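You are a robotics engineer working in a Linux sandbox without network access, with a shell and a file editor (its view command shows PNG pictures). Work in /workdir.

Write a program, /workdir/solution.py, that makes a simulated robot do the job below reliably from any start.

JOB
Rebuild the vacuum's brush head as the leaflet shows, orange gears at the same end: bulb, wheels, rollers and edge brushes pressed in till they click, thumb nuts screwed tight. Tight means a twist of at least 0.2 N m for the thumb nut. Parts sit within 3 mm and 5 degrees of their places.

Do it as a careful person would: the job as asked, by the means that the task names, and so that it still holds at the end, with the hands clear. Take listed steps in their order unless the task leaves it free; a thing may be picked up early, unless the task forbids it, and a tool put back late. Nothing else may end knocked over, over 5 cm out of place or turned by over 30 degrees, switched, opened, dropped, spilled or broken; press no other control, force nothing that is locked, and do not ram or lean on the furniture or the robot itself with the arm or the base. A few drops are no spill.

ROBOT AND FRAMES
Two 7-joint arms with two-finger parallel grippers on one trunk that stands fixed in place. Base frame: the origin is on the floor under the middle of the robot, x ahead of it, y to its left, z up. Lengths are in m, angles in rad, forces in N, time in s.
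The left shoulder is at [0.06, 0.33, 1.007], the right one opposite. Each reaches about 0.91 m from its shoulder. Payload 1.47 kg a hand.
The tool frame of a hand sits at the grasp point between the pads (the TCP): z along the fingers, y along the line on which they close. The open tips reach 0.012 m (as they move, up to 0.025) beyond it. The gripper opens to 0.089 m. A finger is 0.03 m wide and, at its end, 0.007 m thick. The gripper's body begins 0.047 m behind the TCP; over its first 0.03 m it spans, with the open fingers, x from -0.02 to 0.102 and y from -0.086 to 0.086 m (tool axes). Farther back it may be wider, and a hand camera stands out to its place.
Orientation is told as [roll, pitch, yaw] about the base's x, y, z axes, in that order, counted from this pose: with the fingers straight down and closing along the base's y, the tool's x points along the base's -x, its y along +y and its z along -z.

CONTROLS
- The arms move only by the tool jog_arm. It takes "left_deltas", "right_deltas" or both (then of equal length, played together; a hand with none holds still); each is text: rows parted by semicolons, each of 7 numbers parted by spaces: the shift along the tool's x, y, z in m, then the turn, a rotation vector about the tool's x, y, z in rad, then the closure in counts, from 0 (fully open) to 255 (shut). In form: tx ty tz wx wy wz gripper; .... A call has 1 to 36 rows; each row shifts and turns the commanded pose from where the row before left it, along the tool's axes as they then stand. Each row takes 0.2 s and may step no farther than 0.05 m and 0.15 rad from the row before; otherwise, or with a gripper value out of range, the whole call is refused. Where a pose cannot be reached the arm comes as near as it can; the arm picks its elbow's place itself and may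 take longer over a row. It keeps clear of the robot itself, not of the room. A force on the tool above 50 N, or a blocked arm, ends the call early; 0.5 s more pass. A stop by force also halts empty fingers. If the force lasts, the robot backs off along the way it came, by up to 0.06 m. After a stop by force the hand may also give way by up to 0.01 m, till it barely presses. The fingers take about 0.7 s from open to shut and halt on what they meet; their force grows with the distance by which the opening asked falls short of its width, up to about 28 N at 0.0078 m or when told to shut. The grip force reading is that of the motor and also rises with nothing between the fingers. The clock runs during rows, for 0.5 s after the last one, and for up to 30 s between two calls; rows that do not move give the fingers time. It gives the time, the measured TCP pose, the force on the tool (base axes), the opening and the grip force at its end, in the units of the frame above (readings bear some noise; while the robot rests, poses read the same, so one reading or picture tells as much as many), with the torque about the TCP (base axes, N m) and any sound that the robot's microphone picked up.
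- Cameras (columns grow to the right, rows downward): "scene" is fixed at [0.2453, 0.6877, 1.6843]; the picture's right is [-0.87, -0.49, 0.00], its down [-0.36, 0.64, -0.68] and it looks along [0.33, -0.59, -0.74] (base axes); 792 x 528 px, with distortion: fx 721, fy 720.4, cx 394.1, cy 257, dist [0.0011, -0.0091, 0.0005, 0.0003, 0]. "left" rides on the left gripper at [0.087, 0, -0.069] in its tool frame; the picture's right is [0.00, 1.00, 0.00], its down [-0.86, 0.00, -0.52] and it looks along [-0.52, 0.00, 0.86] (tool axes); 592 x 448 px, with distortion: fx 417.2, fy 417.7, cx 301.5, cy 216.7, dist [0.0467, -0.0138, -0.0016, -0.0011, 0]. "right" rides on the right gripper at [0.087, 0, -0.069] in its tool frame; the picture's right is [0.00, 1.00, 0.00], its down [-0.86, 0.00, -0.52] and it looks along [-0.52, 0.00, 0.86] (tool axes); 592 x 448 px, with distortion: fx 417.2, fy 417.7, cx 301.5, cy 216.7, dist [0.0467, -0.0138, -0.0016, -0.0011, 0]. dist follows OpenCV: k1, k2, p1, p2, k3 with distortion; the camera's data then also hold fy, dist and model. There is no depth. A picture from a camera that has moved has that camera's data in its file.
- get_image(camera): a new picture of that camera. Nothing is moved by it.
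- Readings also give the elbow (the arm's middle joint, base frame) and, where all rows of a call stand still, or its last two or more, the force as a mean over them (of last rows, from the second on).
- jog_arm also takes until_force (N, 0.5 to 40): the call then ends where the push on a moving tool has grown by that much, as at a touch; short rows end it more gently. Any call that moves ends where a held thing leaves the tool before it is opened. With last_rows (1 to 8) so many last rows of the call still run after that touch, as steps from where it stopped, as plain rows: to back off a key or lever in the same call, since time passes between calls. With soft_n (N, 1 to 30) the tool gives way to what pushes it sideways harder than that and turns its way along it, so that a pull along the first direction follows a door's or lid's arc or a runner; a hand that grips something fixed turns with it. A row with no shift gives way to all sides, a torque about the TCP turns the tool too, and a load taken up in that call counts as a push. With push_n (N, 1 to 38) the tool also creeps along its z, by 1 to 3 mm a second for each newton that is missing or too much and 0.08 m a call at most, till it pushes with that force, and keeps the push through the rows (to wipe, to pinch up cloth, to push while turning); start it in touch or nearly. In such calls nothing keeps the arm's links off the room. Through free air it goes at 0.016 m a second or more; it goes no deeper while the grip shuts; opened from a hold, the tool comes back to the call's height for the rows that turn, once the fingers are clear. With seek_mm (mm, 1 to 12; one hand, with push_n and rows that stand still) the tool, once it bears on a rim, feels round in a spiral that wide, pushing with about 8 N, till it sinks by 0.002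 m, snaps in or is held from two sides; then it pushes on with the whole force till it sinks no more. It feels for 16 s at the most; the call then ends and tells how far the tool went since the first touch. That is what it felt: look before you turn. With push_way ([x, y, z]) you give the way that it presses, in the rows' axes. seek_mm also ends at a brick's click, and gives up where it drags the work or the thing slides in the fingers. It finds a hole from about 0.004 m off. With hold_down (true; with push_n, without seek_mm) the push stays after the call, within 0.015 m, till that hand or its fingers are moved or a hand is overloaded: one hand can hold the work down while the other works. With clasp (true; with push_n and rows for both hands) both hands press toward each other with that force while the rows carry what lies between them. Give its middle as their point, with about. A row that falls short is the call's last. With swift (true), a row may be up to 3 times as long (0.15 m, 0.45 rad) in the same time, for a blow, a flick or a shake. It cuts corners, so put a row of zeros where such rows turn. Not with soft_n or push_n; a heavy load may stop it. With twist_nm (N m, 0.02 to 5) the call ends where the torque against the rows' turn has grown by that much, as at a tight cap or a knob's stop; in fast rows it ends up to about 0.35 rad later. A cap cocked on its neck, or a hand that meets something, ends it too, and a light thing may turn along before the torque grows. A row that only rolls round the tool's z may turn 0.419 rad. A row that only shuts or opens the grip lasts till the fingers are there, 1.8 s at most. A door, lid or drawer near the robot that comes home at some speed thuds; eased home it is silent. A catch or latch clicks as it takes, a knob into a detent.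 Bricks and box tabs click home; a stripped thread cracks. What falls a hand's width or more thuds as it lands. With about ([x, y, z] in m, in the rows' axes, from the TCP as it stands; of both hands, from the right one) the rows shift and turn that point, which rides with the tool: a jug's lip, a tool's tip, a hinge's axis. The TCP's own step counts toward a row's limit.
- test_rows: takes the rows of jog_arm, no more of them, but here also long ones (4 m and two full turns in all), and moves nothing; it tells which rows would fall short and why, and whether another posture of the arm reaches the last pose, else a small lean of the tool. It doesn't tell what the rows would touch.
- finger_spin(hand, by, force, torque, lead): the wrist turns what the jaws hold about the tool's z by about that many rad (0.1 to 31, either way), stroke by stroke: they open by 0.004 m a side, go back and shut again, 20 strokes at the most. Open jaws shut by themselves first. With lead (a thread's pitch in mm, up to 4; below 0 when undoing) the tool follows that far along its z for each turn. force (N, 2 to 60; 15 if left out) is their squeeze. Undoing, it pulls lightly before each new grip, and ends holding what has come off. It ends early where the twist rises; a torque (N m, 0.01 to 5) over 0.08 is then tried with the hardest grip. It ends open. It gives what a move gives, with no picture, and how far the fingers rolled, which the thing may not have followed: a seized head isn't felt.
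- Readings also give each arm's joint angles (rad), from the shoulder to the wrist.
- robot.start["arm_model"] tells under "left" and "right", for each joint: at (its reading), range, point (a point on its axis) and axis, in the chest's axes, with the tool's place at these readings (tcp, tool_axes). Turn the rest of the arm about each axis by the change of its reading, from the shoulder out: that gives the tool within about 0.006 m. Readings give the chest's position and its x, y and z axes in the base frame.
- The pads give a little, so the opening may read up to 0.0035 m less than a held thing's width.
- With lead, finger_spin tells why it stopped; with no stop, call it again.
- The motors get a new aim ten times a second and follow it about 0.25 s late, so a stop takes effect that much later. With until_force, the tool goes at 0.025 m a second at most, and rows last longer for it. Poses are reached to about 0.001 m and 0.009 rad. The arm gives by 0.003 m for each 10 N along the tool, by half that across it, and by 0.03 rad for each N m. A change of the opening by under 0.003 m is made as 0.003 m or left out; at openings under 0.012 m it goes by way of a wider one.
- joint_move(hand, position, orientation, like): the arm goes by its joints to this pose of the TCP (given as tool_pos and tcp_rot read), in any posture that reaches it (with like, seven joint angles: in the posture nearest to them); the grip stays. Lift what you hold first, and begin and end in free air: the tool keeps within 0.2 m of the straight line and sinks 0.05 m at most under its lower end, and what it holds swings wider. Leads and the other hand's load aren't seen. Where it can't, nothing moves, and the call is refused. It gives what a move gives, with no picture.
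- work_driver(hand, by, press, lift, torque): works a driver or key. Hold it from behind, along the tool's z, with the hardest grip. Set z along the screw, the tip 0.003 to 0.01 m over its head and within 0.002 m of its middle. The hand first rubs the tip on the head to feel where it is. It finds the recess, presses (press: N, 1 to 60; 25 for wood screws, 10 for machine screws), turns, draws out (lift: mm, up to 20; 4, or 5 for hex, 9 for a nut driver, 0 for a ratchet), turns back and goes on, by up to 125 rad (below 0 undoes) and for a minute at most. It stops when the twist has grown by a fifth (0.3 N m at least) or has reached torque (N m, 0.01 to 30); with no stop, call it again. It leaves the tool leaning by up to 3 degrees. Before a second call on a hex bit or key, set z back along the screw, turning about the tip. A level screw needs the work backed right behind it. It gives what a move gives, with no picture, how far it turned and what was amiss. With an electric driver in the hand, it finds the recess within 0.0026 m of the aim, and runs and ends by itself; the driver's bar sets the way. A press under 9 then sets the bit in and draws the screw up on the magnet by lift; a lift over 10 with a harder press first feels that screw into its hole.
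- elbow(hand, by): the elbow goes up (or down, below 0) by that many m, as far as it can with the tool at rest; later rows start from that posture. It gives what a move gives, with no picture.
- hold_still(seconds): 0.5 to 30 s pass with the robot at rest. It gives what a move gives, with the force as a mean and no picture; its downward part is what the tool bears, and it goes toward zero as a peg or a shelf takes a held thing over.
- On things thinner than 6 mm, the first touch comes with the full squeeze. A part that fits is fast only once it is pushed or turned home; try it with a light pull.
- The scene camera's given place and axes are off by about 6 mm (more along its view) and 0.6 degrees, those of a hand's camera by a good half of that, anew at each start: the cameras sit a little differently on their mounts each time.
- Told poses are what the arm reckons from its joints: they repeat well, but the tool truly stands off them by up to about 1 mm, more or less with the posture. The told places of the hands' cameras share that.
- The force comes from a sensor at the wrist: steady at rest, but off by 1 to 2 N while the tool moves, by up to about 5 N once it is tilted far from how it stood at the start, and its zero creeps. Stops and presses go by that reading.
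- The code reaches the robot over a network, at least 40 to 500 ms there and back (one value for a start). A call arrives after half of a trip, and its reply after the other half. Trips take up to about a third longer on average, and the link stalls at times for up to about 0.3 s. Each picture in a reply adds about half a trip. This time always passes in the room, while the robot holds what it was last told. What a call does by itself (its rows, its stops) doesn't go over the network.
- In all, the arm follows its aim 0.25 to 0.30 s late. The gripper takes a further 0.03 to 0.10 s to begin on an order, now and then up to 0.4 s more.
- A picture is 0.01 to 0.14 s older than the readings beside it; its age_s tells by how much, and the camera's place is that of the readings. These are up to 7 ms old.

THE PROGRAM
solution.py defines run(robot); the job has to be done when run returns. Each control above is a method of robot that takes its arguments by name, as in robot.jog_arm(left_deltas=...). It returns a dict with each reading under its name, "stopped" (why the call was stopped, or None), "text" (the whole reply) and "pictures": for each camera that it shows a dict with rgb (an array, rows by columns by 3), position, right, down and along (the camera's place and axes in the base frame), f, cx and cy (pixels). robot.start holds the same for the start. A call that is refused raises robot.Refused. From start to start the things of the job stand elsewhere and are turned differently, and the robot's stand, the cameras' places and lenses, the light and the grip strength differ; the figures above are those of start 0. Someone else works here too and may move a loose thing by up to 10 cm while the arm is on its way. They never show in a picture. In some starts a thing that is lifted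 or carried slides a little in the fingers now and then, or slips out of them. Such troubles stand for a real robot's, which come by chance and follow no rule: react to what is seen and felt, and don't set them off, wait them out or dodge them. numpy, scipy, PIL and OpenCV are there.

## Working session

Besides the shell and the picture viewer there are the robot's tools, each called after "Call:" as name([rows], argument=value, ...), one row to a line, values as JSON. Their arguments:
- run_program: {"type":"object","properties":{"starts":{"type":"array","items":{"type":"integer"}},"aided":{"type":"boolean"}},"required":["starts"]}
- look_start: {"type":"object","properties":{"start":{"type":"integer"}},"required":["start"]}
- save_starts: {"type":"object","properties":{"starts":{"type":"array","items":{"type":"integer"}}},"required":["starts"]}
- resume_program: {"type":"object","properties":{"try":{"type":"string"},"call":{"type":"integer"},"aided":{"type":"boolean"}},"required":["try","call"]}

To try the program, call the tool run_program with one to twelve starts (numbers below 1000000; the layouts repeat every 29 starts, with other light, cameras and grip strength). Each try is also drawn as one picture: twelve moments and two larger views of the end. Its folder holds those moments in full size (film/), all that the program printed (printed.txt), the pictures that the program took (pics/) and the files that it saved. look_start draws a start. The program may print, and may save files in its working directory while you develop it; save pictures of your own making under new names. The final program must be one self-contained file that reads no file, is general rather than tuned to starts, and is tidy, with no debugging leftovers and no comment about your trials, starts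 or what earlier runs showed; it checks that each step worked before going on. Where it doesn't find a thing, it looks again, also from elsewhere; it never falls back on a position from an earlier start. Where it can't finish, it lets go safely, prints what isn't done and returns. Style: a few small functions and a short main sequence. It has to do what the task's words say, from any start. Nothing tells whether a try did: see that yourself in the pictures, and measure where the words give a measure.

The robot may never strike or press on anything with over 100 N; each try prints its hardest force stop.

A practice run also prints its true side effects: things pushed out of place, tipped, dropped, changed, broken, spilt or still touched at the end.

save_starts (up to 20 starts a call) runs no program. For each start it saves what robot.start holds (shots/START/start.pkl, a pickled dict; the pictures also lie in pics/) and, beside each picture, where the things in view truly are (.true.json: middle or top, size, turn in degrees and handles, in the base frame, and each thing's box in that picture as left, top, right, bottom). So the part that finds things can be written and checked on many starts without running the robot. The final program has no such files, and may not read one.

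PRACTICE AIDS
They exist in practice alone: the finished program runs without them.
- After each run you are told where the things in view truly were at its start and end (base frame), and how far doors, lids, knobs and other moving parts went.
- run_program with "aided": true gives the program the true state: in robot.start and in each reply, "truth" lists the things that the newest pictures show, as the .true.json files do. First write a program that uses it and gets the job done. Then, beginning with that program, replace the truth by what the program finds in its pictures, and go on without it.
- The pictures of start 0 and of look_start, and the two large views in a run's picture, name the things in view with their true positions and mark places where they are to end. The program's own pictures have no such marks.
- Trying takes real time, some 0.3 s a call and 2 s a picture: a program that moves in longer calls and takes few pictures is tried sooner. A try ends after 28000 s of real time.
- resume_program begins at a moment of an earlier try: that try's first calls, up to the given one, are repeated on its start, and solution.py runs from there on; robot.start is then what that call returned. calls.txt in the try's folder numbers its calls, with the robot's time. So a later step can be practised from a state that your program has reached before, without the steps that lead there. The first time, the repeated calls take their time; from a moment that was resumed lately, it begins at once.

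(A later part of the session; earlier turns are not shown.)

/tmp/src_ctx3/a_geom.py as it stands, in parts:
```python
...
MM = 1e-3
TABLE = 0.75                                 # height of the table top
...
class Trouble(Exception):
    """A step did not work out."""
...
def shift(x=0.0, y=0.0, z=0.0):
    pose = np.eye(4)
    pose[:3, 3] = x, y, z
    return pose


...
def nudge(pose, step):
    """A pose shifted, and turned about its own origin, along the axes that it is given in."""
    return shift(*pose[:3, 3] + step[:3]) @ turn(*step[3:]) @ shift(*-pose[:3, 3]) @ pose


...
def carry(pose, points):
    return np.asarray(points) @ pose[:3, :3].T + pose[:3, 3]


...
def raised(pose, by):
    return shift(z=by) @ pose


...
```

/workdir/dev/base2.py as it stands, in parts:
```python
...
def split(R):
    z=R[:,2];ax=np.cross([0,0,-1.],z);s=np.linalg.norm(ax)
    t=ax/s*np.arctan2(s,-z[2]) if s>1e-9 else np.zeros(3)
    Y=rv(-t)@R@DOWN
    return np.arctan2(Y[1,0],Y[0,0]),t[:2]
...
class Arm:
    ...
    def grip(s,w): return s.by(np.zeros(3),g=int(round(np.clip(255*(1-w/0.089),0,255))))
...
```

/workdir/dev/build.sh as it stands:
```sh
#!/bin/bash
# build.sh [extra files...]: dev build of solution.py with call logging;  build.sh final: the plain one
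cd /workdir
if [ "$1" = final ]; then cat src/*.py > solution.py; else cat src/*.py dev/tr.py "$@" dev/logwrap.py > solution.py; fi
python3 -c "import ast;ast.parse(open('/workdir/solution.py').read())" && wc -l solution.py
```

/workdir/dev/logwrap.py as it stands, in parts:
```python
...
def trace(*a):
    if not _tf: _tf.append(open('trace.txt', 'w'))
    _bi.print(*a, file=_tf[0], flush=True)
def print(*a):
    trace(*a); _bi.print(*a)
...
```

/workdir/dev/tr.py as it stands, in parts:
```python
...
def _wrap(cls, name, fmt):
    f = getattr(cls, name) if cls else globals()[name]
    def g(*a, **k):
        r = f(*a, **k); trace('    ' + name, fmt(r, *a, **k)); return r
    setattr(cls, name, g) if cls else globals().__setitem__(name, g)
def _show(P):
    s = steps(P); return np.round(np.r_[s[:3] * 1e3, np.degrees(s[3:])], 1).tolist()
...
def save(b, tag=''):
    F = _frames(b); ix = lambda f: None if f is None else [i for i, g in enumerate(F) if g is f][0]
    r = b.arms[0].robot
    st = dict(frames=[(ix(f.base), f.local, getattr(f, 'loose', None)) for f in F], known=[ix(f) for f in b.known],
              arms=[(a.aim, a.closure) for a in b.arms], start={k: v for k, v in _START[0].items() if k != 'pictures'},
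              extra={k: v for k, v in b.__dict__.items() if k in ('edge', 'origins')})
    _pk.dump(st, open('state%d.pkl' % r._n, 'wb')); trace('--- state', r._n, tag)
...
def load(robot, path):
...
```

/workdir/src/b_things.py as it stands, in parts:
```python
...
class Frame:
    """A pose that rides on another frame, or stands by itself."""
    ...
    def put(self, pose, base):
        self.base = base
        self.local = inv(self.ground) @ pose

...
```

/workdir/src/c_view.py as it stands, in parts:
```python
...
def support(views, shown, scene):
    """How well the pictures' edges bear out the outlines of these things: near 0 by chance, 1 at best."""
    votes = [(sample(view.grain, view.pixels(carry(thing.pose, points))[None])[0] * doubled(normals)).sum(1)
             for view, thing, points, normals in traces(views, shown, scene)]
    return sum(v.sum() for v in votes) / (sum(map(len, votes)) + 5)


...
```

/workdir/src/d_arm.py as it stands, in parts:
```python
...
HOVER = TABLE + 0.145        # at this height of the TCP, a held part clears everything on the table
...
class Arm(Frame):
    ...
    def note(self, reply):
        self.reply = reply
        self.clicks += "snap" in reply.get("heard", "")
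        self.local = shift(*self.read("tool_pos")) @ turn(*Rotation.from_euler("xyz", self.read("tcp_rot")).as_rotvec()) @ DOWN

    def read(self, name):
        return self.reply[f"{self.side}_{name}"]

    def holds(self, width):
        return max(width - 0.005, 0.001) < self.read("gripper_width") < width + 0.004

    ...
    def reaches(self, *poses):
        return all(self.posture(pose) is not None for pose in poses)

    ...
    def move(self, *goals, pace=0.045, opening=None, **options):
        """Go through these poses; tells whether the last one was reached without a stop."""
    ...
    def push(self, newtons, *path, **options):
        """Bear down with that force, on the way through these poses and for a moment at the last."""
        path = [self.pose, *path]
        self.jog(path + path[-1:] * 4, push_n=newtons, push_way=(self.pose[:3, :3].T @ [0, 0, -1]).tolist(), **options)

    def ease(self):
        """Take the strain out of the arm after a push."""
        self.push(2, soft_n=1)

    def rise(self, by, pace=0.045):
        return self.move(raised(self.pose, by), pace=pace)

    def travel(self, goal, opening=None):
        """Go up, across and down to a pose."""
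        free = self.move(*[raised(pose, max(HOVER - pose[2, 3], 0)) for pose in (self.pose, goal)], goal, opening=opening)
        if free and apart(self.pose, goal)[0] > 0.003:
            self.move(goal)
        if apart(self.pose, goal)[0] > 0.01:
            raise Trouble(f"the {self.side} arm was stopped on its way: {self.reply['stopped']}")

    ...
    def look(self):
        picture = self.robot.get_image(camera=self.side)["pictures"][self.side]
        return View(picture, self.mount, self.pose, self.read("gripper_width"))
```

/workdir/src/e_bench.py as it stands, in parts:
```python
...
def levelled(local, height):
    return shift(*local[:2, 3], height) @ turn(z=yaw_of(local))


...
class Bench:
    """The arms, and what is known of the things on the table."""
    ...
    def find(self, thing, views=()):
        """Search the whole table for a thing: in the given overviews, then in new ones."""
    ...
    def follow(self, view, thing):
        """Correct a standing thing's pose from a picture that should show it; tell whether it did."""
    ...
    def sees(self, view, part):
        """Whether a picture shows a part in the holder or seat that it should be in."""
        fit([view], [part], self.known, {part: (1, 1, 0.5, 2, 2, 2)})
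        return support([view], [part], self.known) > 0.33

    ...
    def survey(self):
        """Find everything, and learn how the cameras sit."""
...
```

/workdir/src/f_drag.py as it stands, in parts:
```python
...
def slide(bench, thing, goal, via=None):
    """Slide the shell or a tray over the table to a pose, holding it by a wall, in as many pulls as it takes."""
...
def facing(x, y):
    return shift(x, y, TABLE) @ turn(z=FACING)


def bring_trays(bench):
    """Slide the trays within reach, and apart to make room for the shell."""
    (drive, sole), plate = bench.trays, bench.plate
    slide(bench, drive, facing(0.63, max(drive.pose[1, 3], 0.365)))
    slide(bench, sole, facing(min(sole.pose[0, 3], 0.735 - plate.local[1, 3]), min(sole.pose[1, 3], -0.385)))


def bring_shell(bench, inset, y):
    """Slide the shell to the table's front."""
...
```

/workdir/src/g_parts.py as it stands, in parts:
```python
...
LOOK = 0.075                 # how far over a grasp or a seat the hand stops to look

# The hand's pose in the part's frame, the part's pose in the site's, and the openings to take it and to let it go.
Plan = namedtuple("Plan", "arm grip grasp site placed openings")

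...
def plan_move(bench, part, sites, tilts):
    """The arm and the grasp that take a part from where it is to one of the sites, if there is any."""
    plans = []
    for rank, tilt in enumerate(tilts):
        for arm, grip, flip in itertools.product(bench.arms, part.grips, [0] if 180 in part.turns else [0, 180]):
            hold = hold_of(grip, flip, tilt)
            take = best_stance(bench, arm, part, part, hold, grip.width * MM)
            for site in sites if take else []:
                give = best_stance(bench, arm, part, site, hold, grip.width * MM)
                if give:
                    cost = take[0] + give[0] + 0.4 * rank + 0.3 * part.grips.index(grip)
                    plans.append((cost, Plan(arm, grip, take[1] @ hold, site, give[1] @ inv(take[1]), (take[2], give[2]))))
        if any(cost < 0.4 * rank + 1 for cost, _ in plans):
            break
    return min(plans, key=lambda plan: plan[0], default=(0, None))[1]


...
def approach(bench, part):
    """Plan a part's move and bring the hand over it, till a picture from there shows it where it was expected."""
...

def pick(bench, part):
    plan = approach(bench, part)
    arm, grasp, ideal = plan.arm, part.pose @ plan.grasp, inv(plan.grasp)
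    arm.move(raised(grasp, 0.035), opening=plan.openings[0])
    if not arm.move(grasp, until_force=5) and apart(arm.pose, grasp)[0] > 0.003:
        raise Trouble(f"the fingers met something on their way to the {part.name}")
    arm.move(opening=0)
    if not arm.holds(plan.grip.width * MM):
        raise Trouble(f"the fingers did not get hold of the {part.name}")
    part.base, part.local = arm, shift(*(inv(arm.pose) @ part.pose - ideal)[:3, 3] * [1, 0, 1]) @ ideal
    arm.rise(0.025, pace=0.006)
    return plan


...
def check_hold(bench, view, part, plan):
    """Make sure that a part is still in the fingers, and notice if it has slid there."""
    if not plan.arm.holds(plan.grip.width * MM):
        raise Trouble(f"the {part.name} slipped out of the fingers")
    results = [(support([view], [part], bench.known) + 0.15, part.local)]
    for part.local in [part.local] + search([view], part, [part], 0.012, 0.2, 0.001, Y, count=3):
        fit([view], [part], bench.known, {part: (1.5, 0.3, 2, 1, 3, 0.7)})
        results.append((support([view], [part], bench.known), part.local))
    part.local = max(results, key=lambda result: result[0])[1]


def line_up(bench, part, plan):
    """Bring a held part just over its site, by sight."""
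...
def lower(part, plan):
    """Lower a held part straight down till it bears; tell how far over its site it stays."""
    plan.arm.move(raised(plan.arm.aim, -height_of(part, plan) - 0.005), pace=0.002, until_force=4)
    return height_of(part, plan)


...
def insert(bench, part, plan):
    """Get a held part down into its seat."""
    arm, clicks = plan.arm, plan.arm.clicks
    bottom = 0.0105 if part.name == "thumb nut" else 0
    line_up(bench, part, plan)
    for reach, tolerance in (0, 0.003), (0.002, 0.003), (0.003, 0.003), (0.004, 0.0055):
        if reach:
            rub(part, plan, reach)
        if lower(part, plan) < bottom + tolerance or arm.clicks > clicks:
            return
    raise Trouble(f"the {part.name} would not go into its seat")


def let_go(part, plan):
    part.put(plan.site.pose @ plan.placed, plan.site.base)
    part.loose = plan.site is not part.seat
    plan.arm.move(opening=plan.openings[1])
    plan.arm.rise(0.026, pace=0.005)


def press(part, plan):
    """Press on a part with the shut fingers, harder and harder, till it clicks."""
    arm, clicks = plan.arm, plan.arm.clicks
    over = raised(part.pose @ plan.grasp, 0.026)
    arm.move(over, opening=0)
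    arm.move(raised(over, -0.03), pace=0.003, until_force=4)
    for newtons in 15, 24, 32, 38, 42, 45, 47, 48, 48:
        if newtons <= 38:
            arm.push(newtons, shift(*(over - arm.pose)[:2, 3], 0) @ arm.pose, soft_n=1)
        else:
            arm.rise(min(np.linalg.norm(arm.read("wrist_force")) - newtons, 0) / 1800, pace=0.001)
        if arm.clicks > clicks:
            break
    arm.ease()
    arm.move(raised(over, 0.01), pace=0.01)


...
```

```bash
cd /workdir && for d in runs/013_start*; do echo $d $(grep -c finge $d/trace.txt); done; sed -n '/#355 /,$p' runs/013_start0/trace.txt | cut -c1-230 | grep -v "^    \.$" | head -70
```

```text
runs/013_start0 6
runs/013_start1 2
runs/013_start2 6
runs/013_start4 2
  #355 t618 jog_a R  [562.9, -357.0, 57.0] [-0.2, 0.3, 170.2] F [-0.4, -0.2, -0.8] T [0.01, -0.08, -0.01] w26.1 f28   
  #356 t622 jog_a R  [638.7, -119.1, 148.2] [0.0, -0.1, -49.2] F [-0.2, 0.0, -0.8] T [-0.02, -0.05, -0.01] w26.1 f28   
  #357 pic right  real 1946
    in_hand thumb nut 0.59 local [0.1, -0.1, 20.8, -0.1, 0.1, -100.0] true thumb nut [0.4, 0.1, -0.4] yaw 117.0 tilt 0
    match shell span 0.012 -> 0.57 [566.1, -70.1, 0.1, 0.1, -0.0, -89.5]
  #358 t625 jog_a R  [639.2, -119.8, 94.3] [0.1, -0.2, -49.4] F [-0.2, 0.2, -0.1] T [-0.05, -0.05, -0.01] w26.1 f28   
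  #359 pic right  real 1956
    in_hand thumb nut 0.58 local [0.2, -0.1, 20.8, 0.5, -0.3, -100.0] true thumb nut [-0.1, -0.2, -0.5] yaw 117.0 tilt 0
    match shell span 0.012 -> 0.63 [565.9, -70.2, 0.2, -0.1, 0.1, -89.5]
  #360 t627 jog_a R  [638.8, -119.6, 89.1] [-0.1, 0.6, -49.4] F [-0.5, -0.2, -0.6] T [0.02, -0.09, -0.01] w26.1 f28   
  #361 t628 jog_a R  [638.5, -119.9, 88.7] [-0.1, 0.6, -49.4] F [-0.3, 0.1, -0.7] T [-0.04, -0.07, -0.01] w26.1 f28   
  #362 t628 jog_a R  [640.3, -120.3, 90.0] [-0.2, 0.6, -49.4] F [-0.3, 0.1, -0.6] T [-0.03, -0.07, -0.01] w26.1 f28   
  #363 t629 jog_a R  [639.7, -118.9, 91.0] [0.4, 0.5, -49.4] F [-0.3, -0.1, -0.8] T [0.0, -0.06, -0.01] w26.1 f28   
  #364 t630 jog_a R  [639.3, -120.6, 89.0] [-0.1, 0.6, -49.4] F [-0.4, 0.1, -1.0] T [-0.03, -0.09, -0.01] w26.1 f28   
  #365 t632 jog_a R {'until_force': 5} [639.9, -119.7, 84.7] [-0.1, 0.6, -49.4] F [-0.3, 0.0, -0.8] T [-0.03, -0.07, -0.01] w26.1 f28  row 5 (right hand): FORCE; the commanded pose now lies on the row's li 
    lower_into thumb nut HIGH 10.9
--- state 365 nut on stud
  #366 t696 finge R {'by': 31, 'force': 25, 'torque': 0.3, 'lead': 1.0} [639.1, -119.7, 82.5] [-0.2, -0.3, 20.0] F [-0.3, 0.0, -1.1] T [-0.02, -0.07, -0.01] w38.9 f0 q3 -0.48  [('fingers rolled', 20.769), ('strokes', 7)]
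: [[1.0, 0.0, 0.0], [0.0, 1.0, 0.0], [0.0, 0.0, 1.0]]
fingers rolled: 20.769
strokes: 7
  #367 t758 finge R {'by': 31, 'force': 25, 'torque': 0.3, 'lead': 1.0} [639.4, -119.9, 80.4] [0.1, -0.2, 19.6] F [-0.4, -0.1, -1.0] T [-0.01, -0.08, -0.01] w38.3 f0 q3 -0.46  [('fingers rolled', 15.708), ('strokes', 6)]
: [[1.0, 0.0, 0.0], [0.0, 1.0, 0.0], [0.0, 0.0, 1.0]]
fingers rolled: 15.708
strokes: 6
  #368 t802 finge R {'by': 31, 'force': 25, 'torque': 0.3, 'lead': 1.0} [638.7, -120.2, 79.8] [0.2, -0.1, 136.1] F [0.0, -0.3, -0.8] T [0.02, -0.03, 0.0] w39.3 f0  the twist at the wrist rose to the torque asked for [('fingers rol
: [[1.0, 0.0, 0.0], [0.0, 1.0, 0.0], [0.0, 0.0, 1.0]]
fingers rolled: 5.393
strokes: 5
stopped: the twist at the wrist rose to the torque asked for
  #369 t803 jog_a R  [638.7, -120.2, 79.8] [0.2, -0.1, 136.1] F [0.1, -0.3, -0.9] T [0.03, -0.01, -0.01] w41.9 f0   
  #370 t805 jog_a R  [638.8, -120.2, 103.9] [0.2, -0.1, 136.1] F [-0.1, -0.3, -1.3] T [0.03, -0.04, 0.0] w41.9 f0   
  #371 t810 jog_a R  [638.8, -120.2, 150.3] [0.1, -0.2, -49.5] F [-0.3, -0.4, -1.0] T [0.04, -0.06, -0.01] w60.1 f0 q3 0.46  
  #372 pic right  real 3008
    match shell span 0.012 -> 0.58 [565.2, -70.1, -0.0, 0.1, -0.0, -89.7]
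    check thumb nut 0.60 local [50.5, 73.3, 53.1, -0.2, -0.2, 140.0] true thumb nut [-0.7, 0.3, 1.9] yaw -153.0 tilt 0
--- state 372 done
```

```bash
cd /workdir && python3 dev/brief.py 013 | cut -c1-200; sed -n '/#374 /,$p' runs/013_start1/trace.txt | cut -c1-200 | head -12
```

```text
===== 013_start0

65 circuit board: chk 0.63 [-0.1,0.4,-0.1]t0 ih 0.73[-0.2,1.0,0.0]t0 ih 0.71[0.2,0.8,-0.5]t1 H0.2 chk 0.47 [-32.9,3.0,-15.7]t90
89 bulb: chk 0.71 [-0.3,0.8,0.1]t0 ih 0.48[-0.4,0.2,-0.4]t1 ih 0.51[-0.1,-0.1,-0.0]t1 H0.6 SNAP37.3 chk 0.75 [0.0,0.1,0.5]t0
120 idler gear: chk 0.49 [-0.0,0.2,0.2]t11 ih 0.07[0.3,0.0,0.3]t11 ih 0.10[-0.2,-0.2,-0.3]t11 H18.9 seek0.4 chk 0.46 [-0.8,0.7,0.5]t11
143 bearing block: chk 0.71 [0.6,0.6,0.1]t0 ih 0.67[0.4,0.9,0.1]t1 ih 0.62[0.6,0.5,0.8]t1 H15.1 seek0.2 chk 0.72 [-0.3,0.7,0.5]t0
168 bearing block: chk 0.66 [-0.1,-0.0,-0.2]t0 ih 0.56[-0.4,-0.1,0.3]t0 ih 0.54[-0.7,-0.4,0.3]t0 H-0.0 chk 0.66 [-1.0,0.7,0.2]t0
190 motor: chk 0.62 [-0.6,-9.0,-0.2]t11 ih 0.47[-0.4,-9.0,0.3]t12 ih 0.55[-0.2,-8.9,1.4]t12 H-1.1 chk 0.53 [-0.6,-9.5,-0.2]t11
214 lens: chk 0.92 [0.0,0.1,-0.3]t0 ih 0.86[-0.6,0.8,-0.5]t0 ih 0.86[-0.0,0.8,-0.7]t0 H0.5 chk 0.92 [0.8,-0.0,0.9]t0
236 brush roll: chk 0.79 [-0.3,-0.0,1.0]t11 ih 0.65[-0.5,1.0,0.3]t12 ih 0.63[0.3,0.6,0.6]t12 H0.2 chk 0.82 [-0.5,1.7,0.7]t11
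260 rear wheel: chk 0.59 [0.2,-0.0,0.6]t11 ih 0.69[-0.2,-0.1,0.1]t11 ih 0.60[0.0,-0.2,0.3]t11 H0.5 SNAP29.7 chk 0.47 [-0.1,0.8,0.7]t11
288 rear wheel: chk 0.57 [0.3,-0.3,-0.0]t11 ih 0.65[-0.5,0.0,-0.7]t11 ih 0.74[-0.5,0.1,-0.5]t11 H1.8 SNAP31.7 chk 0.65 [-0.1,0.1,0.7]t32
324 sole plate: chk 0.70 [-0.8,-0.9,8.5]t0 ih 0.67[-0.0,-0.0,8.1]t0 ih 0.71[-0.5,-0.5,7.0]t0 H1.6 chk 0.70 [0.0,-0.1,8.3]t0
345 thumb nut: chk 0.85 [-0.1,-0.5,-0.5]t0 ih 0.59[0.4,0.1,-0.4]t0 ih 0.58[-0.1,-0.2,-0.5]t0 H10.9 >: [[1.0, 0.0, 0.0], [0.0, 1.0, 0.0], [0.0, 0.0, 1.0]] >fingers rolled: 20.769 >strokes: 7 >: [[1.0, 
372 done:
===== 013_start1

66 circuit board: chk 0.61 [-1.0,0.7,0.5]t2 ih 0.76[-0.3,0.1,0.5]t0 ih 0.74[0.2,-0.7,0.9]t0 H0.5 chk 0.02 [-11.4,-1.4,-6.8]t77
89 bulb: chk 0.76 [-0.4,0.5,0.7]t0 ih 0.55[0.5,0.3,1.6]t0 ih 0.39[-1.0,0.4,-0.6]t1 H6.7 seek0.0 LIMIT chk 0.78 [-0.6,0.0,0.7]t0
124 idler gear: chk 0.49 [-0.6,-0.4,1.0]t11 ih 0.03[-0.0,1.0,0.6]t12 ih 0.03[-0.2,0.7,1.3]t12 H0.3 chk 0.41 [-0.6,0.7,1.6]t11
148 bearing block: chk 0.71 [-1.0,-0.5,0.7]t0 ih 0.68[0.3,0.2,1.4]t1 ih 0.66[-0.2,0.4,1.3]t1 H0.8 chk 0.70 [-0.2,0.5,0.4]t0
170 bearing block: chk 0.67 [-1.5,-1.7,-0.1]t0 ih 0.47[0.0,0.6,-0.3]t0 ih 0.49[-0.4,0.8,0.1]t1 H-0.2 chk 0.68 [0.3,0.7,0.7]t0
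194 motor: chk 0.61 [0.1,-10.0,0.3]t11 ih 0.40[-0.1,-9.8,1.3]t11 ih 0.46[-0.4,-9.2,0.9]t11 H-1.4 chk 0.60 [-0.0,-9.1,0.9]t11
216 lens: chk 0.86 [-1.6,2.1,0.2]t0 ih 0.74[0.2,-1.9,-0.0]t0 ih 0.76[-0.0,-1.1,0.7]t1 WIDE H37.5 seek18.3 chk 0.88 [20.2,0.6,-3.6]t0
241 brush roll: chk 0.80 [-0.4,-0.4,1.5]t11 ih 0.63[0.2,0.8,2.4]t11 ih 0.67[0.1,0.2,1.0]t11 WIDE H-1.4 chk 0.77 [0.2,-0.5,1.7]t11
262 rear wheel: chk 0.71 [-0.9,0.5,0.9]t11 ih 0.50[-0.8,0.2,1.4]t12 ih 0.55[-1.6,1.2,-2.8]t12 H-1.2 SNAP2.0 chk 0.55 [0.6,1.3,0.8]t12
295 rear wheel: chk 0.65 [0.0,-0.3,1.1]t11 ih 0.65[-1.4,0.5,0.8]t12 ih 0.70[-1.3,0.8,0.1]t11 H1.0 SNAP28.9 chk 0.61 [-1.0,-0.0,1.6]t12
334 sole plate: chk 0.71 [0.0,0.3,9.0]t0 ih 0.55[0.2,-0.1,8.9]t1 WIDE ih 0.30[-0.8,0.2,8.1]t8 LIMIT H21.7 seek19.3 chk 0.41 [-2.8,13.1,-13.8]t0
359 thumb nut: chk 0.82 [51.9,31.1,3.1]t0 ih 0.65[-7.2,-55.2,-85.9]t12 WIDE ih 0.59[-7.9,-55.1,-30.7]t12 WIDE H14.3 >: [[1.0, 0.0, 0.0], [0.0, 1.0, 0.0], [0.0, 0.0, 1.0]] >stops so far: 3, the hardest
383 done:
===== 013_start2

66 circuit board: chk 0.74 [0.3,0.9,0.0]t0 ih 0.64[-0.5,1.6,-0.6]t1 ih 0.71[-0.5,1.2,-0.7]t1 H-0.1 chk 0.57 [0.5,0.5,0.9]t0
89 bulb: chk 0.80 [0.1,0.2,-0.1]t0 ih 0.52[0.3,0.9,0.1]t0 ih 0.47[0.1,0.6,-0.8]t1 H8.1 seek1.2 SNAP39.4 chk 0.79 [-0.2,0.4,0.1]t0
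121 idler gear: chk 0.48 [1.1,0.3,0.2]t11 ih 0.06[0.9,-0.2,0.3]t12 ih 0.11[-0.2,0.2,-0.2]t12 H0.2 chk 0.41 [0.1,-0.3,1.5]t11
145 bearing block: chk 0.74 [-0.1,-0.0,0.0]t0 ih 0.70[0.9,1.1,0.8]t1 ih 0.70[0.9,0.1,0.4]t1 H-0.2 chk 0.72 [-0.2,0.8,-0.3]t0
169 bearing block: chk 0.69 [-0.4,-0.3,0.0]t0 ih 0.42[0.3,0.3,-0.5]t1 ih 0.50[0.7,0.4,0.0]t1 H-0.1 chk 0.70 [0.6,0.2,0.3]t0
192 motor: chk 0.64 [-0.1,-9.6,0.7]t11 ih 0.32[-0.1,-9.7,0.4]t11 ih 0.28[0.4,-9.9,0.6]t11 H0.9 chk 0.59 [0.8,-9.5,0.6]t11
216 lens: chk 0.90 [0.3,0.1,0.5]t0 ih 0.83[0.6,0.4,0.5]t0 ih 0.82[0.3,0.2,1.5]t0 H-0.3 chk 0.94 [0.7,0.2,0.6]t0
239 brush roll: chk 0.78 [0.1,1.0,1.3]t11 ih 0.43[0.7,-0.5,-0.1]t11 ih 0.67[0.4,-0.3,1.3]t11 H-0.8 chk 0.80 [1.1,-0.5,0.8]t11
263 rear wheel: chk 0.68 [0.4,1.2,0.5]t11 ih 0.56[1.1,0.3,-0.2]t12 ih 0.65[-0.9,0.1,-3.2]t11 H-0.5 SNAP13.7 chk 0.61 [0.2,-0.1,1.3]t11
289 rear wheel: chk 0.67 [-0.9,0.6,0.0]t11 ih 0.65[0.2,0.0,1.1]t11 ih 0.59[-2.6,0.3,-3.5]t11 H-1.8 SNAP12.6 chk 0.63 [1.5,0.4,1.6]t16
324 sole plate: chk 0.72 [-0.4,-0.4,8.5]t0 ih 0.55[-0.1,-1.0,7.6]t0 ih 0.59[-0.1,-2.1,7.0]t1 H15.6 seek2.5 chk 0.73 [0.6,-0.5,8.8]t0
350 thumb nut: chk 0.77 [-0.6,-0.5,-0.7]t0 ih 0.64[-0.4,-1.0,-0.3]t0 ih 0.65[-0.2,-0.6,-0.7]t0 H10.9 >: [[1.0, 0.0, 0.0], [0.0, 1.0, 0.0], [0.0, 0.0, 1.0]] >fingers rolled: 20.769 >strokes: 7 >: [[1.0
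372 done:
===== 013_start4

65 circuit board: chk 0.70 [-0.3,0.9,-0.8]t0 ih 0.77[0.1,0.7,-0.6]t1 ih 0.74[-0.3,0.4,-1.1]t1 H1.2 chk 0.54 [-29.0,-20.4,-16.5]t90
89 bulb: chk 0.77 [0.2,-0.8,-1.3]t0 ih 0.52[0.9,-0.6,-1.6]t0 ih 0.47[0.9,-0.2,-1.7]t1 H2.5 SNAP0.0 chk 0.75 [0.1,-0.4,-0.4]t0
123 idler gear: chk 0.45 [0.5,-0.6,-0.8]t11 ih 0.07[0.4,-0.1,0.2]t12 ih 0.12[-0.4,0.8,-0.8]t12 H0.7 chk 0.45 [1.8,-1.2,-0.0]t11
147 bearing block: chk 0.74 [0.1,0.0,-0.6]t0 ih 0.69[-0.3,-0.3,-1.4]t1 ih 0.69[-1.1,-0.5,-1.8]t0 H0.5 chk 0.69 [0.4,-0.9,-0.5]t0
170 bearing block: chk 0.68 [0.9,-0.0,-0.7]t0 ih 0.59[0.6,-0.5,-1.2]t0 ih 0.61[0.2,-0.1,-0.8]t0 H-0.7 chk 0.68 [-0.2,-0.1,-1.0]t0
192 motor: chk 0.64 [0.5,-10.4,-1.1]t11 ih 0.48[0.6,-10.0,-0.5]t11 ih 0.58[-0.1,-10.7,-0.5]t11 H0.1 chk 0.44 [2.2,-10.8,-0.8]t11
214 lens: chk 0.88 [-0.2,0.8,-0.6]t0 ih 0.76[-0.3,-0.7,-0.1]t0 ih 0.80[0.6,-0.5,-0.3]t0 H39.0 seek21.5 chk 0.86 [0.5,-3.9,19.4]t25
239 brush roll: chk 0.79 [-0.9,0.1,-0.4]t11 ih 0.66[0.6,2.3,-1.8]t11 ih 0.66[0.2,0.9,-1.3]t11 WIDE H0.4 chk 0.77 [0.0,-1.7,-0.4]t11
263 rear wheel: chk 0.70 [1.2,-0.1,-0.2]t11 ih 0.57[0.7,0.4,-1.0]t11 ih 0.52[0.9,-0.1,-0.6]t11 H1.1 SNAP29.4 chk 0.57 [0.2,0.3,-0.1]t0
293 rear wheel: chk 0.64 [-0.0,-0.2,-1.3]t11 ih 0.66[-0.2,0.0,-1.1]t12 ih 0.73[-0.8,-0.3,-1.8]t12 SNAP1.1 H2.2 chk 0.60 [1.5,-0.3,0.6]t13
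337 sole plate: chk 0.60 [0.6,0.5,10.0]t0 ih 0.63[-0.4,1.1,9.6]t1 WIDE ih 0.37[-0.1,1.6,9.0]t9 WIDE H21.2 seek18.3 chk 0.38 [-0.8,8.9,-14.7]t0
363 thumb nut: chk 0.85 [-1.0,1.0,-0.1]t0 ih 0.63[-0.0,-0.6,-0.1]t0 WIDE ih 0.59[-0.3,-0.3,-0.1]t0 WIDE H12.3 >: [[1.0, 0.0, 0.0], [0.0, 1.0, 0.0], [0.0, 0.0, 1.0]] >stops so far: 1 >fingers rolled: 5
387 done:
  #374 t810 jog_a R  [637.8, -127.4, 89.4] [0.1, 1.2, -47.5] F [-0.3, -0.5, -0.1] T [0.07, -0.05, 0.01] w24.8 f28 q3 0.56  [('stops so far', '3, the hardest at 52 N')]
  #375 t811 jog_a R  [639.8, -128.2, 88.4] [0.1, 1.2, -48.0] F [-0.5, -0.7, -0.1] T [0.11, -0.07, 0.01] w24.8 f28 q3 0.56  [('stops so far', '3, the hardest at 52 N')]
  #376 t812 jog_a R  [638.5, -127.9, 88.3] [0.1, 1.2, -47.5] F [-0.5, -0.4, 0.2] T [0.06, -0.07, 0.0] w24.8 f28 q3 0.56  [('stops so far', '3, the hardest at 52 N')]
  #377 t813 jog_a R  [640.3, -127.4, 88.3] [-0.5, 1.5, -48.0] F [-0.4, -0.4, -0.2] T [0.07, -0.05, 0.0] w24.8 f28 q3 0.56  [('stops so far', '3, the hardest at 52 N')]
  #378 t815 jog_a R {'until_force': 5} [640.1, -127.4, 86.7] [-0.4, 1.5, -48.0] F [-0.6, -0.6, 0.4] T [0.06, -0.07, 0.01] w24.8 f28 q3 0.56 row 4 (right hand): FORCE; the commanded pose now lies on th
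    lower_into thumb nut HIGH 14.3
--- state 378 nut on stud
  #379 t847 finge R {'by': 31, 'force': 25, 'torque': 0.3, 'lead': 1.0} [639.5, -128.2, 87.0] [-1.1, -0.9, -157.8] F [-0.6, -0.5, 0.2] T [0.06, -0.06, 0.0] w0.0 f23  the grip shut on nothing [('stops 
: [[1.0, 0.0, 0.0], [0.0, 1.0, 0.0], [0.0, 0.0, 1.0]]
stops so far: 3, the hardest at 52 N
fingers rolled: 8.203
strokes: 3
```

```bash
cd /workdir && python3 - <<'E'
p='src/g_parts.py';s=open(p).read()
s=s.replace('''# The hand's pose in the part's frame, the part's pose in the site's, and the openings to take it and to let it go.
Plan = namedtuple("Plan", "arm grip grasp site placed openings")''','''# grasp is the hand's pose in the part's frame, placed the part's in the site's; the openings are to take it and to let it go.
Plan = namedtuple("Plan", "arm grip grasp source site placed openings")''')
s=s.replace('''    plans = []
    for rank, tilt in enumerate(tilts):''','''    plans, source = [], Frame(part.base, part.local)
    for rank, tilt in enumerate(tilts):''')
s=s.replace("Plan(arm, grip, take[1] @ hold, site,","Plan(arm, grip, take[1] @ hold, source, site,")
s=s.replace('''def pick(bench, part):
    plan = approach(bench, part)
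    arm, grasp''','''def pick(part, plan):
    arm, grasp''')
s=s.replace('''    arm.rise(0.025, pace=0.006)
    return plan
''','''    arm.rise(0.025, pace=0.006)
''')
s=s.replace("support([view], [part], bench.known) + 0.15, part.local","support([view], [part], bench.known) + 0.2, part.local")
s=s.replace("bottom = 0.0105 if","bottom = 0.0095 if")
s=s[:s.index("def press(part, plan)")]+'''def set_down(bench, part, plan):
    line_up(bench, part, plan)
    lower(part, plan)
    let_go(part, plan)


# ---------------------------------------------------------------- making parts fast

def press(part, plan):
    """Press on a part with the shut fingers, harder and harder, till it clicks."""
    arm, clicks = plan.arm, plan.arm.clicks
    over = raised(part.pose @ plan.grasp, 0.026)
    arm.move(over, opening=0)
    arm.move(raised(over, -0.03), pace=0.003, until_force=4)
    for newtons in 15, 24, 32, 38, 42, 45, 47, 48, 48:
        if newtons <= 38:
            arm.push(newtons, shift(*(over - arm.pose)[:2, 3], 0) @ arm.pose, soft_n=1)
        else:
            arm.rise(min(np.linalg.norm(arm.read("wrist_force")) - newtons, 0) / 1800, pace=0.001)
        if arm.clicks > clicks:
            break
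    arm.ease()
    arm.move(raised(over, 0.01), pace=0.01)


def screw(arm):
    """Run a nut down its stud; tell whether it came tight, and only after several turns."""
    rolled = 0
    for _ in range(5):
        arm.note(arm.robot.finger_spin(hand=arm.side, by=31, force=25, torque=0.3, lead=1.0))
        arm.aim, rolled = arm.pose, rolled + arm.reply.get("fingers rolled", 0)
        if arm.reply["stopped"]:
            break
    return "torque asked" in (arm.reply["stopped"] or "") and rolled > 20


def inspect(bench, part, plan):
    """Whether a part is seen to sit in its seat, looked at from one side or another."""
    arm = plan.arm
    for swing in 0.7, -0.7, 0:
        pose = nudge(raised(part.pose @ plan.grasp, LOOK), np.eye(6)[5] * swing)
        if arm.reaches(pose):
            arm.travel(pose, opening=0.06)
            view = arm.look()
            if not bench.follow(view, bench.shell):
                bench.find(bench.shell)
            elif bench.sees(view, part):
                return True
    return False


def fasten(bench, part, plan):
    """Put a held part into its seat, press or screw it home, and check that it stays there."""
    arm, clicks = plan.arm, plan.arm.clicks
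    insert(bench, part, plan)
    tight = part.name != "thumb nut" or screw(arm)
    let_go(part, plan)
    for _ in range(3 * part.clicks):
        if arm.clicks == clicks:
            press(part, plan)
    if not inspect(bench, part, plan):
        part.loose = True
        raise Trouble(f"the {part.name} did not stay in its seat")
    if not tight or part.clicks and arm.clicks == clicks:
        print(f"Not sure: the {part.name} sits in its seat, but gave no sign of being fast.")


# ---------------------------------------------------------------- the job

def arrange(bench, part):
    """Slide the trays and the shell to where one arm reaches both this part and its seat."""
    bring_trays(bench)
    if part in bench.parts[:bench.parts.index(bench.plate)]:
        bring_shell(bench, 0.095, 0.06)
    else:
        bring_shell(bench, 0.083, -0.07)


def regroup(bench, part, plan):
    """After a mishap, note whether the part is still held, and lift the hands clear."""
    if part.base in bench.arms and not part.base.holds(plan.grip.width * MM):
        part.put(part.pose, bench.table)
        part.loose = True
    for arm in bench.arms:
        if arm.closure == 255 and part.base is not arm:
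            arm.move(opening=min(arm.read("gripper_width") + 0.008, 0.089))
        if arm.pose[2, 3] < HOVER - 0.01:
            arm.rise(0.03, pace=0.006)
            arm.rise(max(HOVER - arm.pose[2, 3], 0))


def install(bench, part):
    """Take a part to its seat and make it fast; after a mishap, go on from where things then are."""
    plan = None
    for _ in range(8):
        try:
            arrange(bench, part)
            if part.base not in bench.arms:
                plan = approach(bench, part)
                pick(part, plan)
            if plan.site is part.seat:
                return fasten(bench, part, plan)
            set_down(bench, part, plan)
        except Trouble as trouble:
            print(f"Mishap: {trouble}.")
            regroup(bench, part, plan)
    if part.base in bench.arms:
        set_down(bench, part, plan._replace(site=plan.source, placed=np.eye(4), openings=plan.openings[::-1]))
    raise Trouble(f"the {part.name} could not be fitted")


def put_trays_back(bench, places):
    """Slide the shell to the middle between the trays' own places, and the trays onto those."""
    inner_edges = [carry(place, tray.shape.skin)[:, 1] for tray, place in zip(bench.trays, places)]
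    bring_shell(bench, 0.13, (inner_edges[0].min() + inner_edges[1].max()) / 2)
    for tray, place in zip(bench.trays, places):
        slide(bench, tray, place)


def run(robot):
    bench = Bench(robot)
    todo = [f"fit the {part.name}" for part in bench.parts] + ["put the trays back"]
    try:
        bench.survey()
        places = [levelled(tray.pose, TABLE) for tray in bench.trays]
        for part in bench.parts:
            install(bench, part)
            todo.pop(0)
        put_trays_back(bench, places)
        print("The brush head is rebuilt.")
    except (Trouble, robot.Refused) as trouble:
        print(f"Stopped: {trouble}. Not done: {', '.join(todo)}.")
    for arm in bench.arms:
        arm.rise(max(HOVER + 0.05 - arm.pose[2, 3], 0))
'''
open(p,'w').write(s)
p='src/f_drag.py';s=open(p).read()
s=s.replace("    slide(bench, sole, facing(min(sole.pose[0, 3], 0.735 - plate.local[1, 3]), min(sole.pose[1, 3], -0.385)))",
"    slide(bench, sole, facing(min(sole.pose[0, 3], 0.735 - plate.local[1, 3] * (plate.base is sole)), min(sole.pose[1, 3], -0.385)))")
open(p,'w').write(s)
E
cat >> dev/tr.py <<'E'
_install = install
def install(b, part):
    save(b, part.name)
    try: _install(b, part)
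    except Exception as e:
        import traceback; print('DEV FAIL', part.name, repr(e)); trace(traceback.format_exc())
        if not isinstance(e, Trouble) or part is b.plate: raise
_ptb = put_trays_back
def put_trays_back(b, places):
    b.origins = places; save(b, 'trays'); _ptb(b, places)
_wrap(None, 'slide', lambda r, b, t, *a: '%s %s' % (t.name, _show(t.local)))
E
cat > dev/ex10.py <<'E'
_pio = parts_in_order
_inst2 = install
def install(b, part):
    if b.parts.index(part) >= 10 and part.name != 'thumb nut': _inst2(b, part)
E
python3 - <<'E'
import json,glob,numpy as np
for d in sorted(glob.glob('/workdir/shots/*'),key=lambda d:int(d.split('/')[-1])):
    T={}
    for f in glob.glob(d+'/pics/*.true.json'):
        J=json.load(open(f));J=J if isinstance(J,list) else J.get('things',J)
        for t in J: T[t['name'],tuple(t['centre'])]=t
    print(d.split('/')[-1],[(t['name'][:10],[round(x*1000) for x in t['centre']],t['yaw'],t['tilt']) for t in T.values() if any(k in t['name'] for k in('edge','shell','plate'))])
E
```

```text
0 [('brush head', [698, -45, 780], -89.0, 0), ('sole plate', [748, -380, 771], -90.0, 0), ('edge brush', [544, -304, 760], 98.0, 90)]
1 [('brush head', [674, 95, 780], -90.0, 0), ('sole plate', [754, -224, 771], -87.0, 0), ('edge brush', [561, -140, 763], 3.0, 0)]
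2 [('brush head', [684, 10, 780], 19.0, 0), ('sole plate', [748, -330, 771], -90.0, 0), ('edge brush', [560, -235, 763], 0.0, 0)]
3 [('brush head', [741, 117, 780], -6.0, 0), ('sole plate', [798, -230, 771], -90.0, 0), ('edge brush', [627, -135, 760], 159.0, 90)]
4 [('brush head', [677, -93, 780], -75.0, 0), ('sole plate', [798, -430, 771], -90.0, 0), ('edge brush', [610, -335, 763], 0.0, 0)]
5 [('brush head', [691, -105, 780], 15.0, 0), ('sole plate', [758, -422, 771], -94.0, 0), ('edge brush', [584, -331, 760], 96.0, 90)]
6 [('brush head', [717, -52, 780], -85.0, 0), ('sole plate', [802, -375, 771], -89.0, 0), ('edge brush', [611, -285, 763], 1.0, 0)]
7 [('brush head', [679, 99, 780], -93.0, 0), ('sole plate', [748, -230, 771], -90.0, 0), ('edge brush', [555, -165, 760], 80.0, 90)]
8 [('brush head', [676, -25, 780], 167.0, 0), ('sole plate', [748, -380, 771], -90.0, 0), ('edge brush', [560, -285, 763], 0.0, 0)]
9 [('brush head', [671, 37, 780], 173.0, 0), ('sole plate', [753, -283, 771], -91.0, 0), ('edge brush', [566, -185, 763], -1.0, 0)]
10 [('brush head', [682, -23, 780], -10.0, 0), ('sole plate', [802, -405, 770], 1.0, 0), ('edge brush', [565, -316, 760], -78.0, 90)]
11 [('brush head', [695, 58, 780], 93.0, 0), ('sole plate', [748, -280, 771], -90.0, 0), ('edge brush', [560, -185, 763], 0.0, 0)]
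12 [('brush head', [731, 99, 780], 1.0, 0), ('sole plate', [800, -241, 771], -94.0, 0), ('edge brush', [619, -134, 763], -4.0, 0)]
13 [('brush head', [714, 101, 780], -82.0, 0), ('sole plate', [798, -230, 771], -90.0, 0), ('edge brush', [610, -135, 763], 0.0, 0)]
14 [('brush head', [704, 57, 780], -5.0, 0), ('sole plate', [763, -235, 771], -91.0, 0), ('edge brush', [576, -160, 760], 103.0, 90)]
15 [('brush head', [616, 2, 780], -82.0, 0), ('sole plate', [748, -330, 771], -90.0, 0), ('edge brush', [560, -235, 763], 0.0, 0)]
16 [('brush head', [695, 140, 780], -169.0, 0), ('sole plate', [757, -209, 771], -88.0, 0), ('edge brush', [551, -147, 760], 92.0, 90)]
17 [('brush head', [674, -16, 780], 159.0, 0), ('sole plate', [748, -330, 771], -90.0, 0), ('edge brush', [560, -235, 763], 0.0, 0)]
18 [('brush head', [683, 80, 780], 163.0, 0), ('sole plate', [748, -280, 771], -90.0, 0), ('edge brush', [546, -187, 760], 3.0, 90)]
19 [('brush head', [695, 12, 780], -88.0, 0), ('sole plate', [798, -330, 771], -90.0, 0), ('edge brush', [610, -235, 763], 0.0, 0)]
20 [('brush head', [669, -69, 780], -165.0, 0), ('sole plate', [748, -380, 771], -90.0, 0), ('edge brush', [560, -285, 763], 0.0, 0)]
21 [('brush head', [699, 109, 780], -85.0, 0), ('sole plate', [750, -239, 771], -93.0, 0), ('edge brush', [568, -134, 763], -3.0, 0)]
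22 [('brush head', [717, 38, 780], -90.0, 0), ('sole plate', [761, -278, 771], -89.0, 0), ('edge brush', [572, -185, 763], 1.0, 0)]
23 [('brush head', [703, 11, 780], -23.0, 0), ('sole plate', [756, -318, 771], -87.0, 0), ('edge brush', [564, -232, 763], 3.0, 0)]
24 [('brush head', [703, -79, 780], -90.0, 0), ('sole plate', [814, -424, 771], -88.0, 0), ('edge brush', [622, -336, 763], 2.0, 0)]
25 [('brush head', [695, -62, 780], -167.0, 0), ('sole plate', [747, -379, 771], -92.0, 0), ('edge brush', [549, -296, 760], 52.0, 90)]
26 [('brush head', [696, 20, 780], -162.0, 0), ('sole plate', [756, -322, 771], -87.0, 0), ('edge brush', [563, -238, 763], 3.0, 0)]
27 [('brush head', [723, -99, 780], -84.0, 0), ('sole plate', [798, -430, 771], -90.0, 0), ('edge brush', [596, -350, 760], -118.0, 90)]
28 [('brush head', [714, 75, 780], 179.0, 0), ('sole plate', [798, -280, 771], -90.0, 0), ('edge brush', [610, -185, 763], 0.0, 0)]
29 [('brush head', [698, -45, 780], -89.0, 0), ('sole plate', [748, -380, 771], -90.0, 0), ('edge brush', [544, -304, 760], 98.0, 90)]
30 [('brush head', [674, 95, 780], -90.0, 0), ('sole plate', [754, -224, 771], -87.0, 0), ('edge brush', [561, -140, 763], 3.0, 0)]
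31 [('brush head', [684, 9, 780], 19.0, 0), ('sole plate', [748, -330, 771], -90.0, 0), ('edge brush', [560, -235, 763], 0.0, 0)]
```

```bash
cd /workdir && dev/build.sh dev/ex10.py
```

```text
1322 solution.py
```

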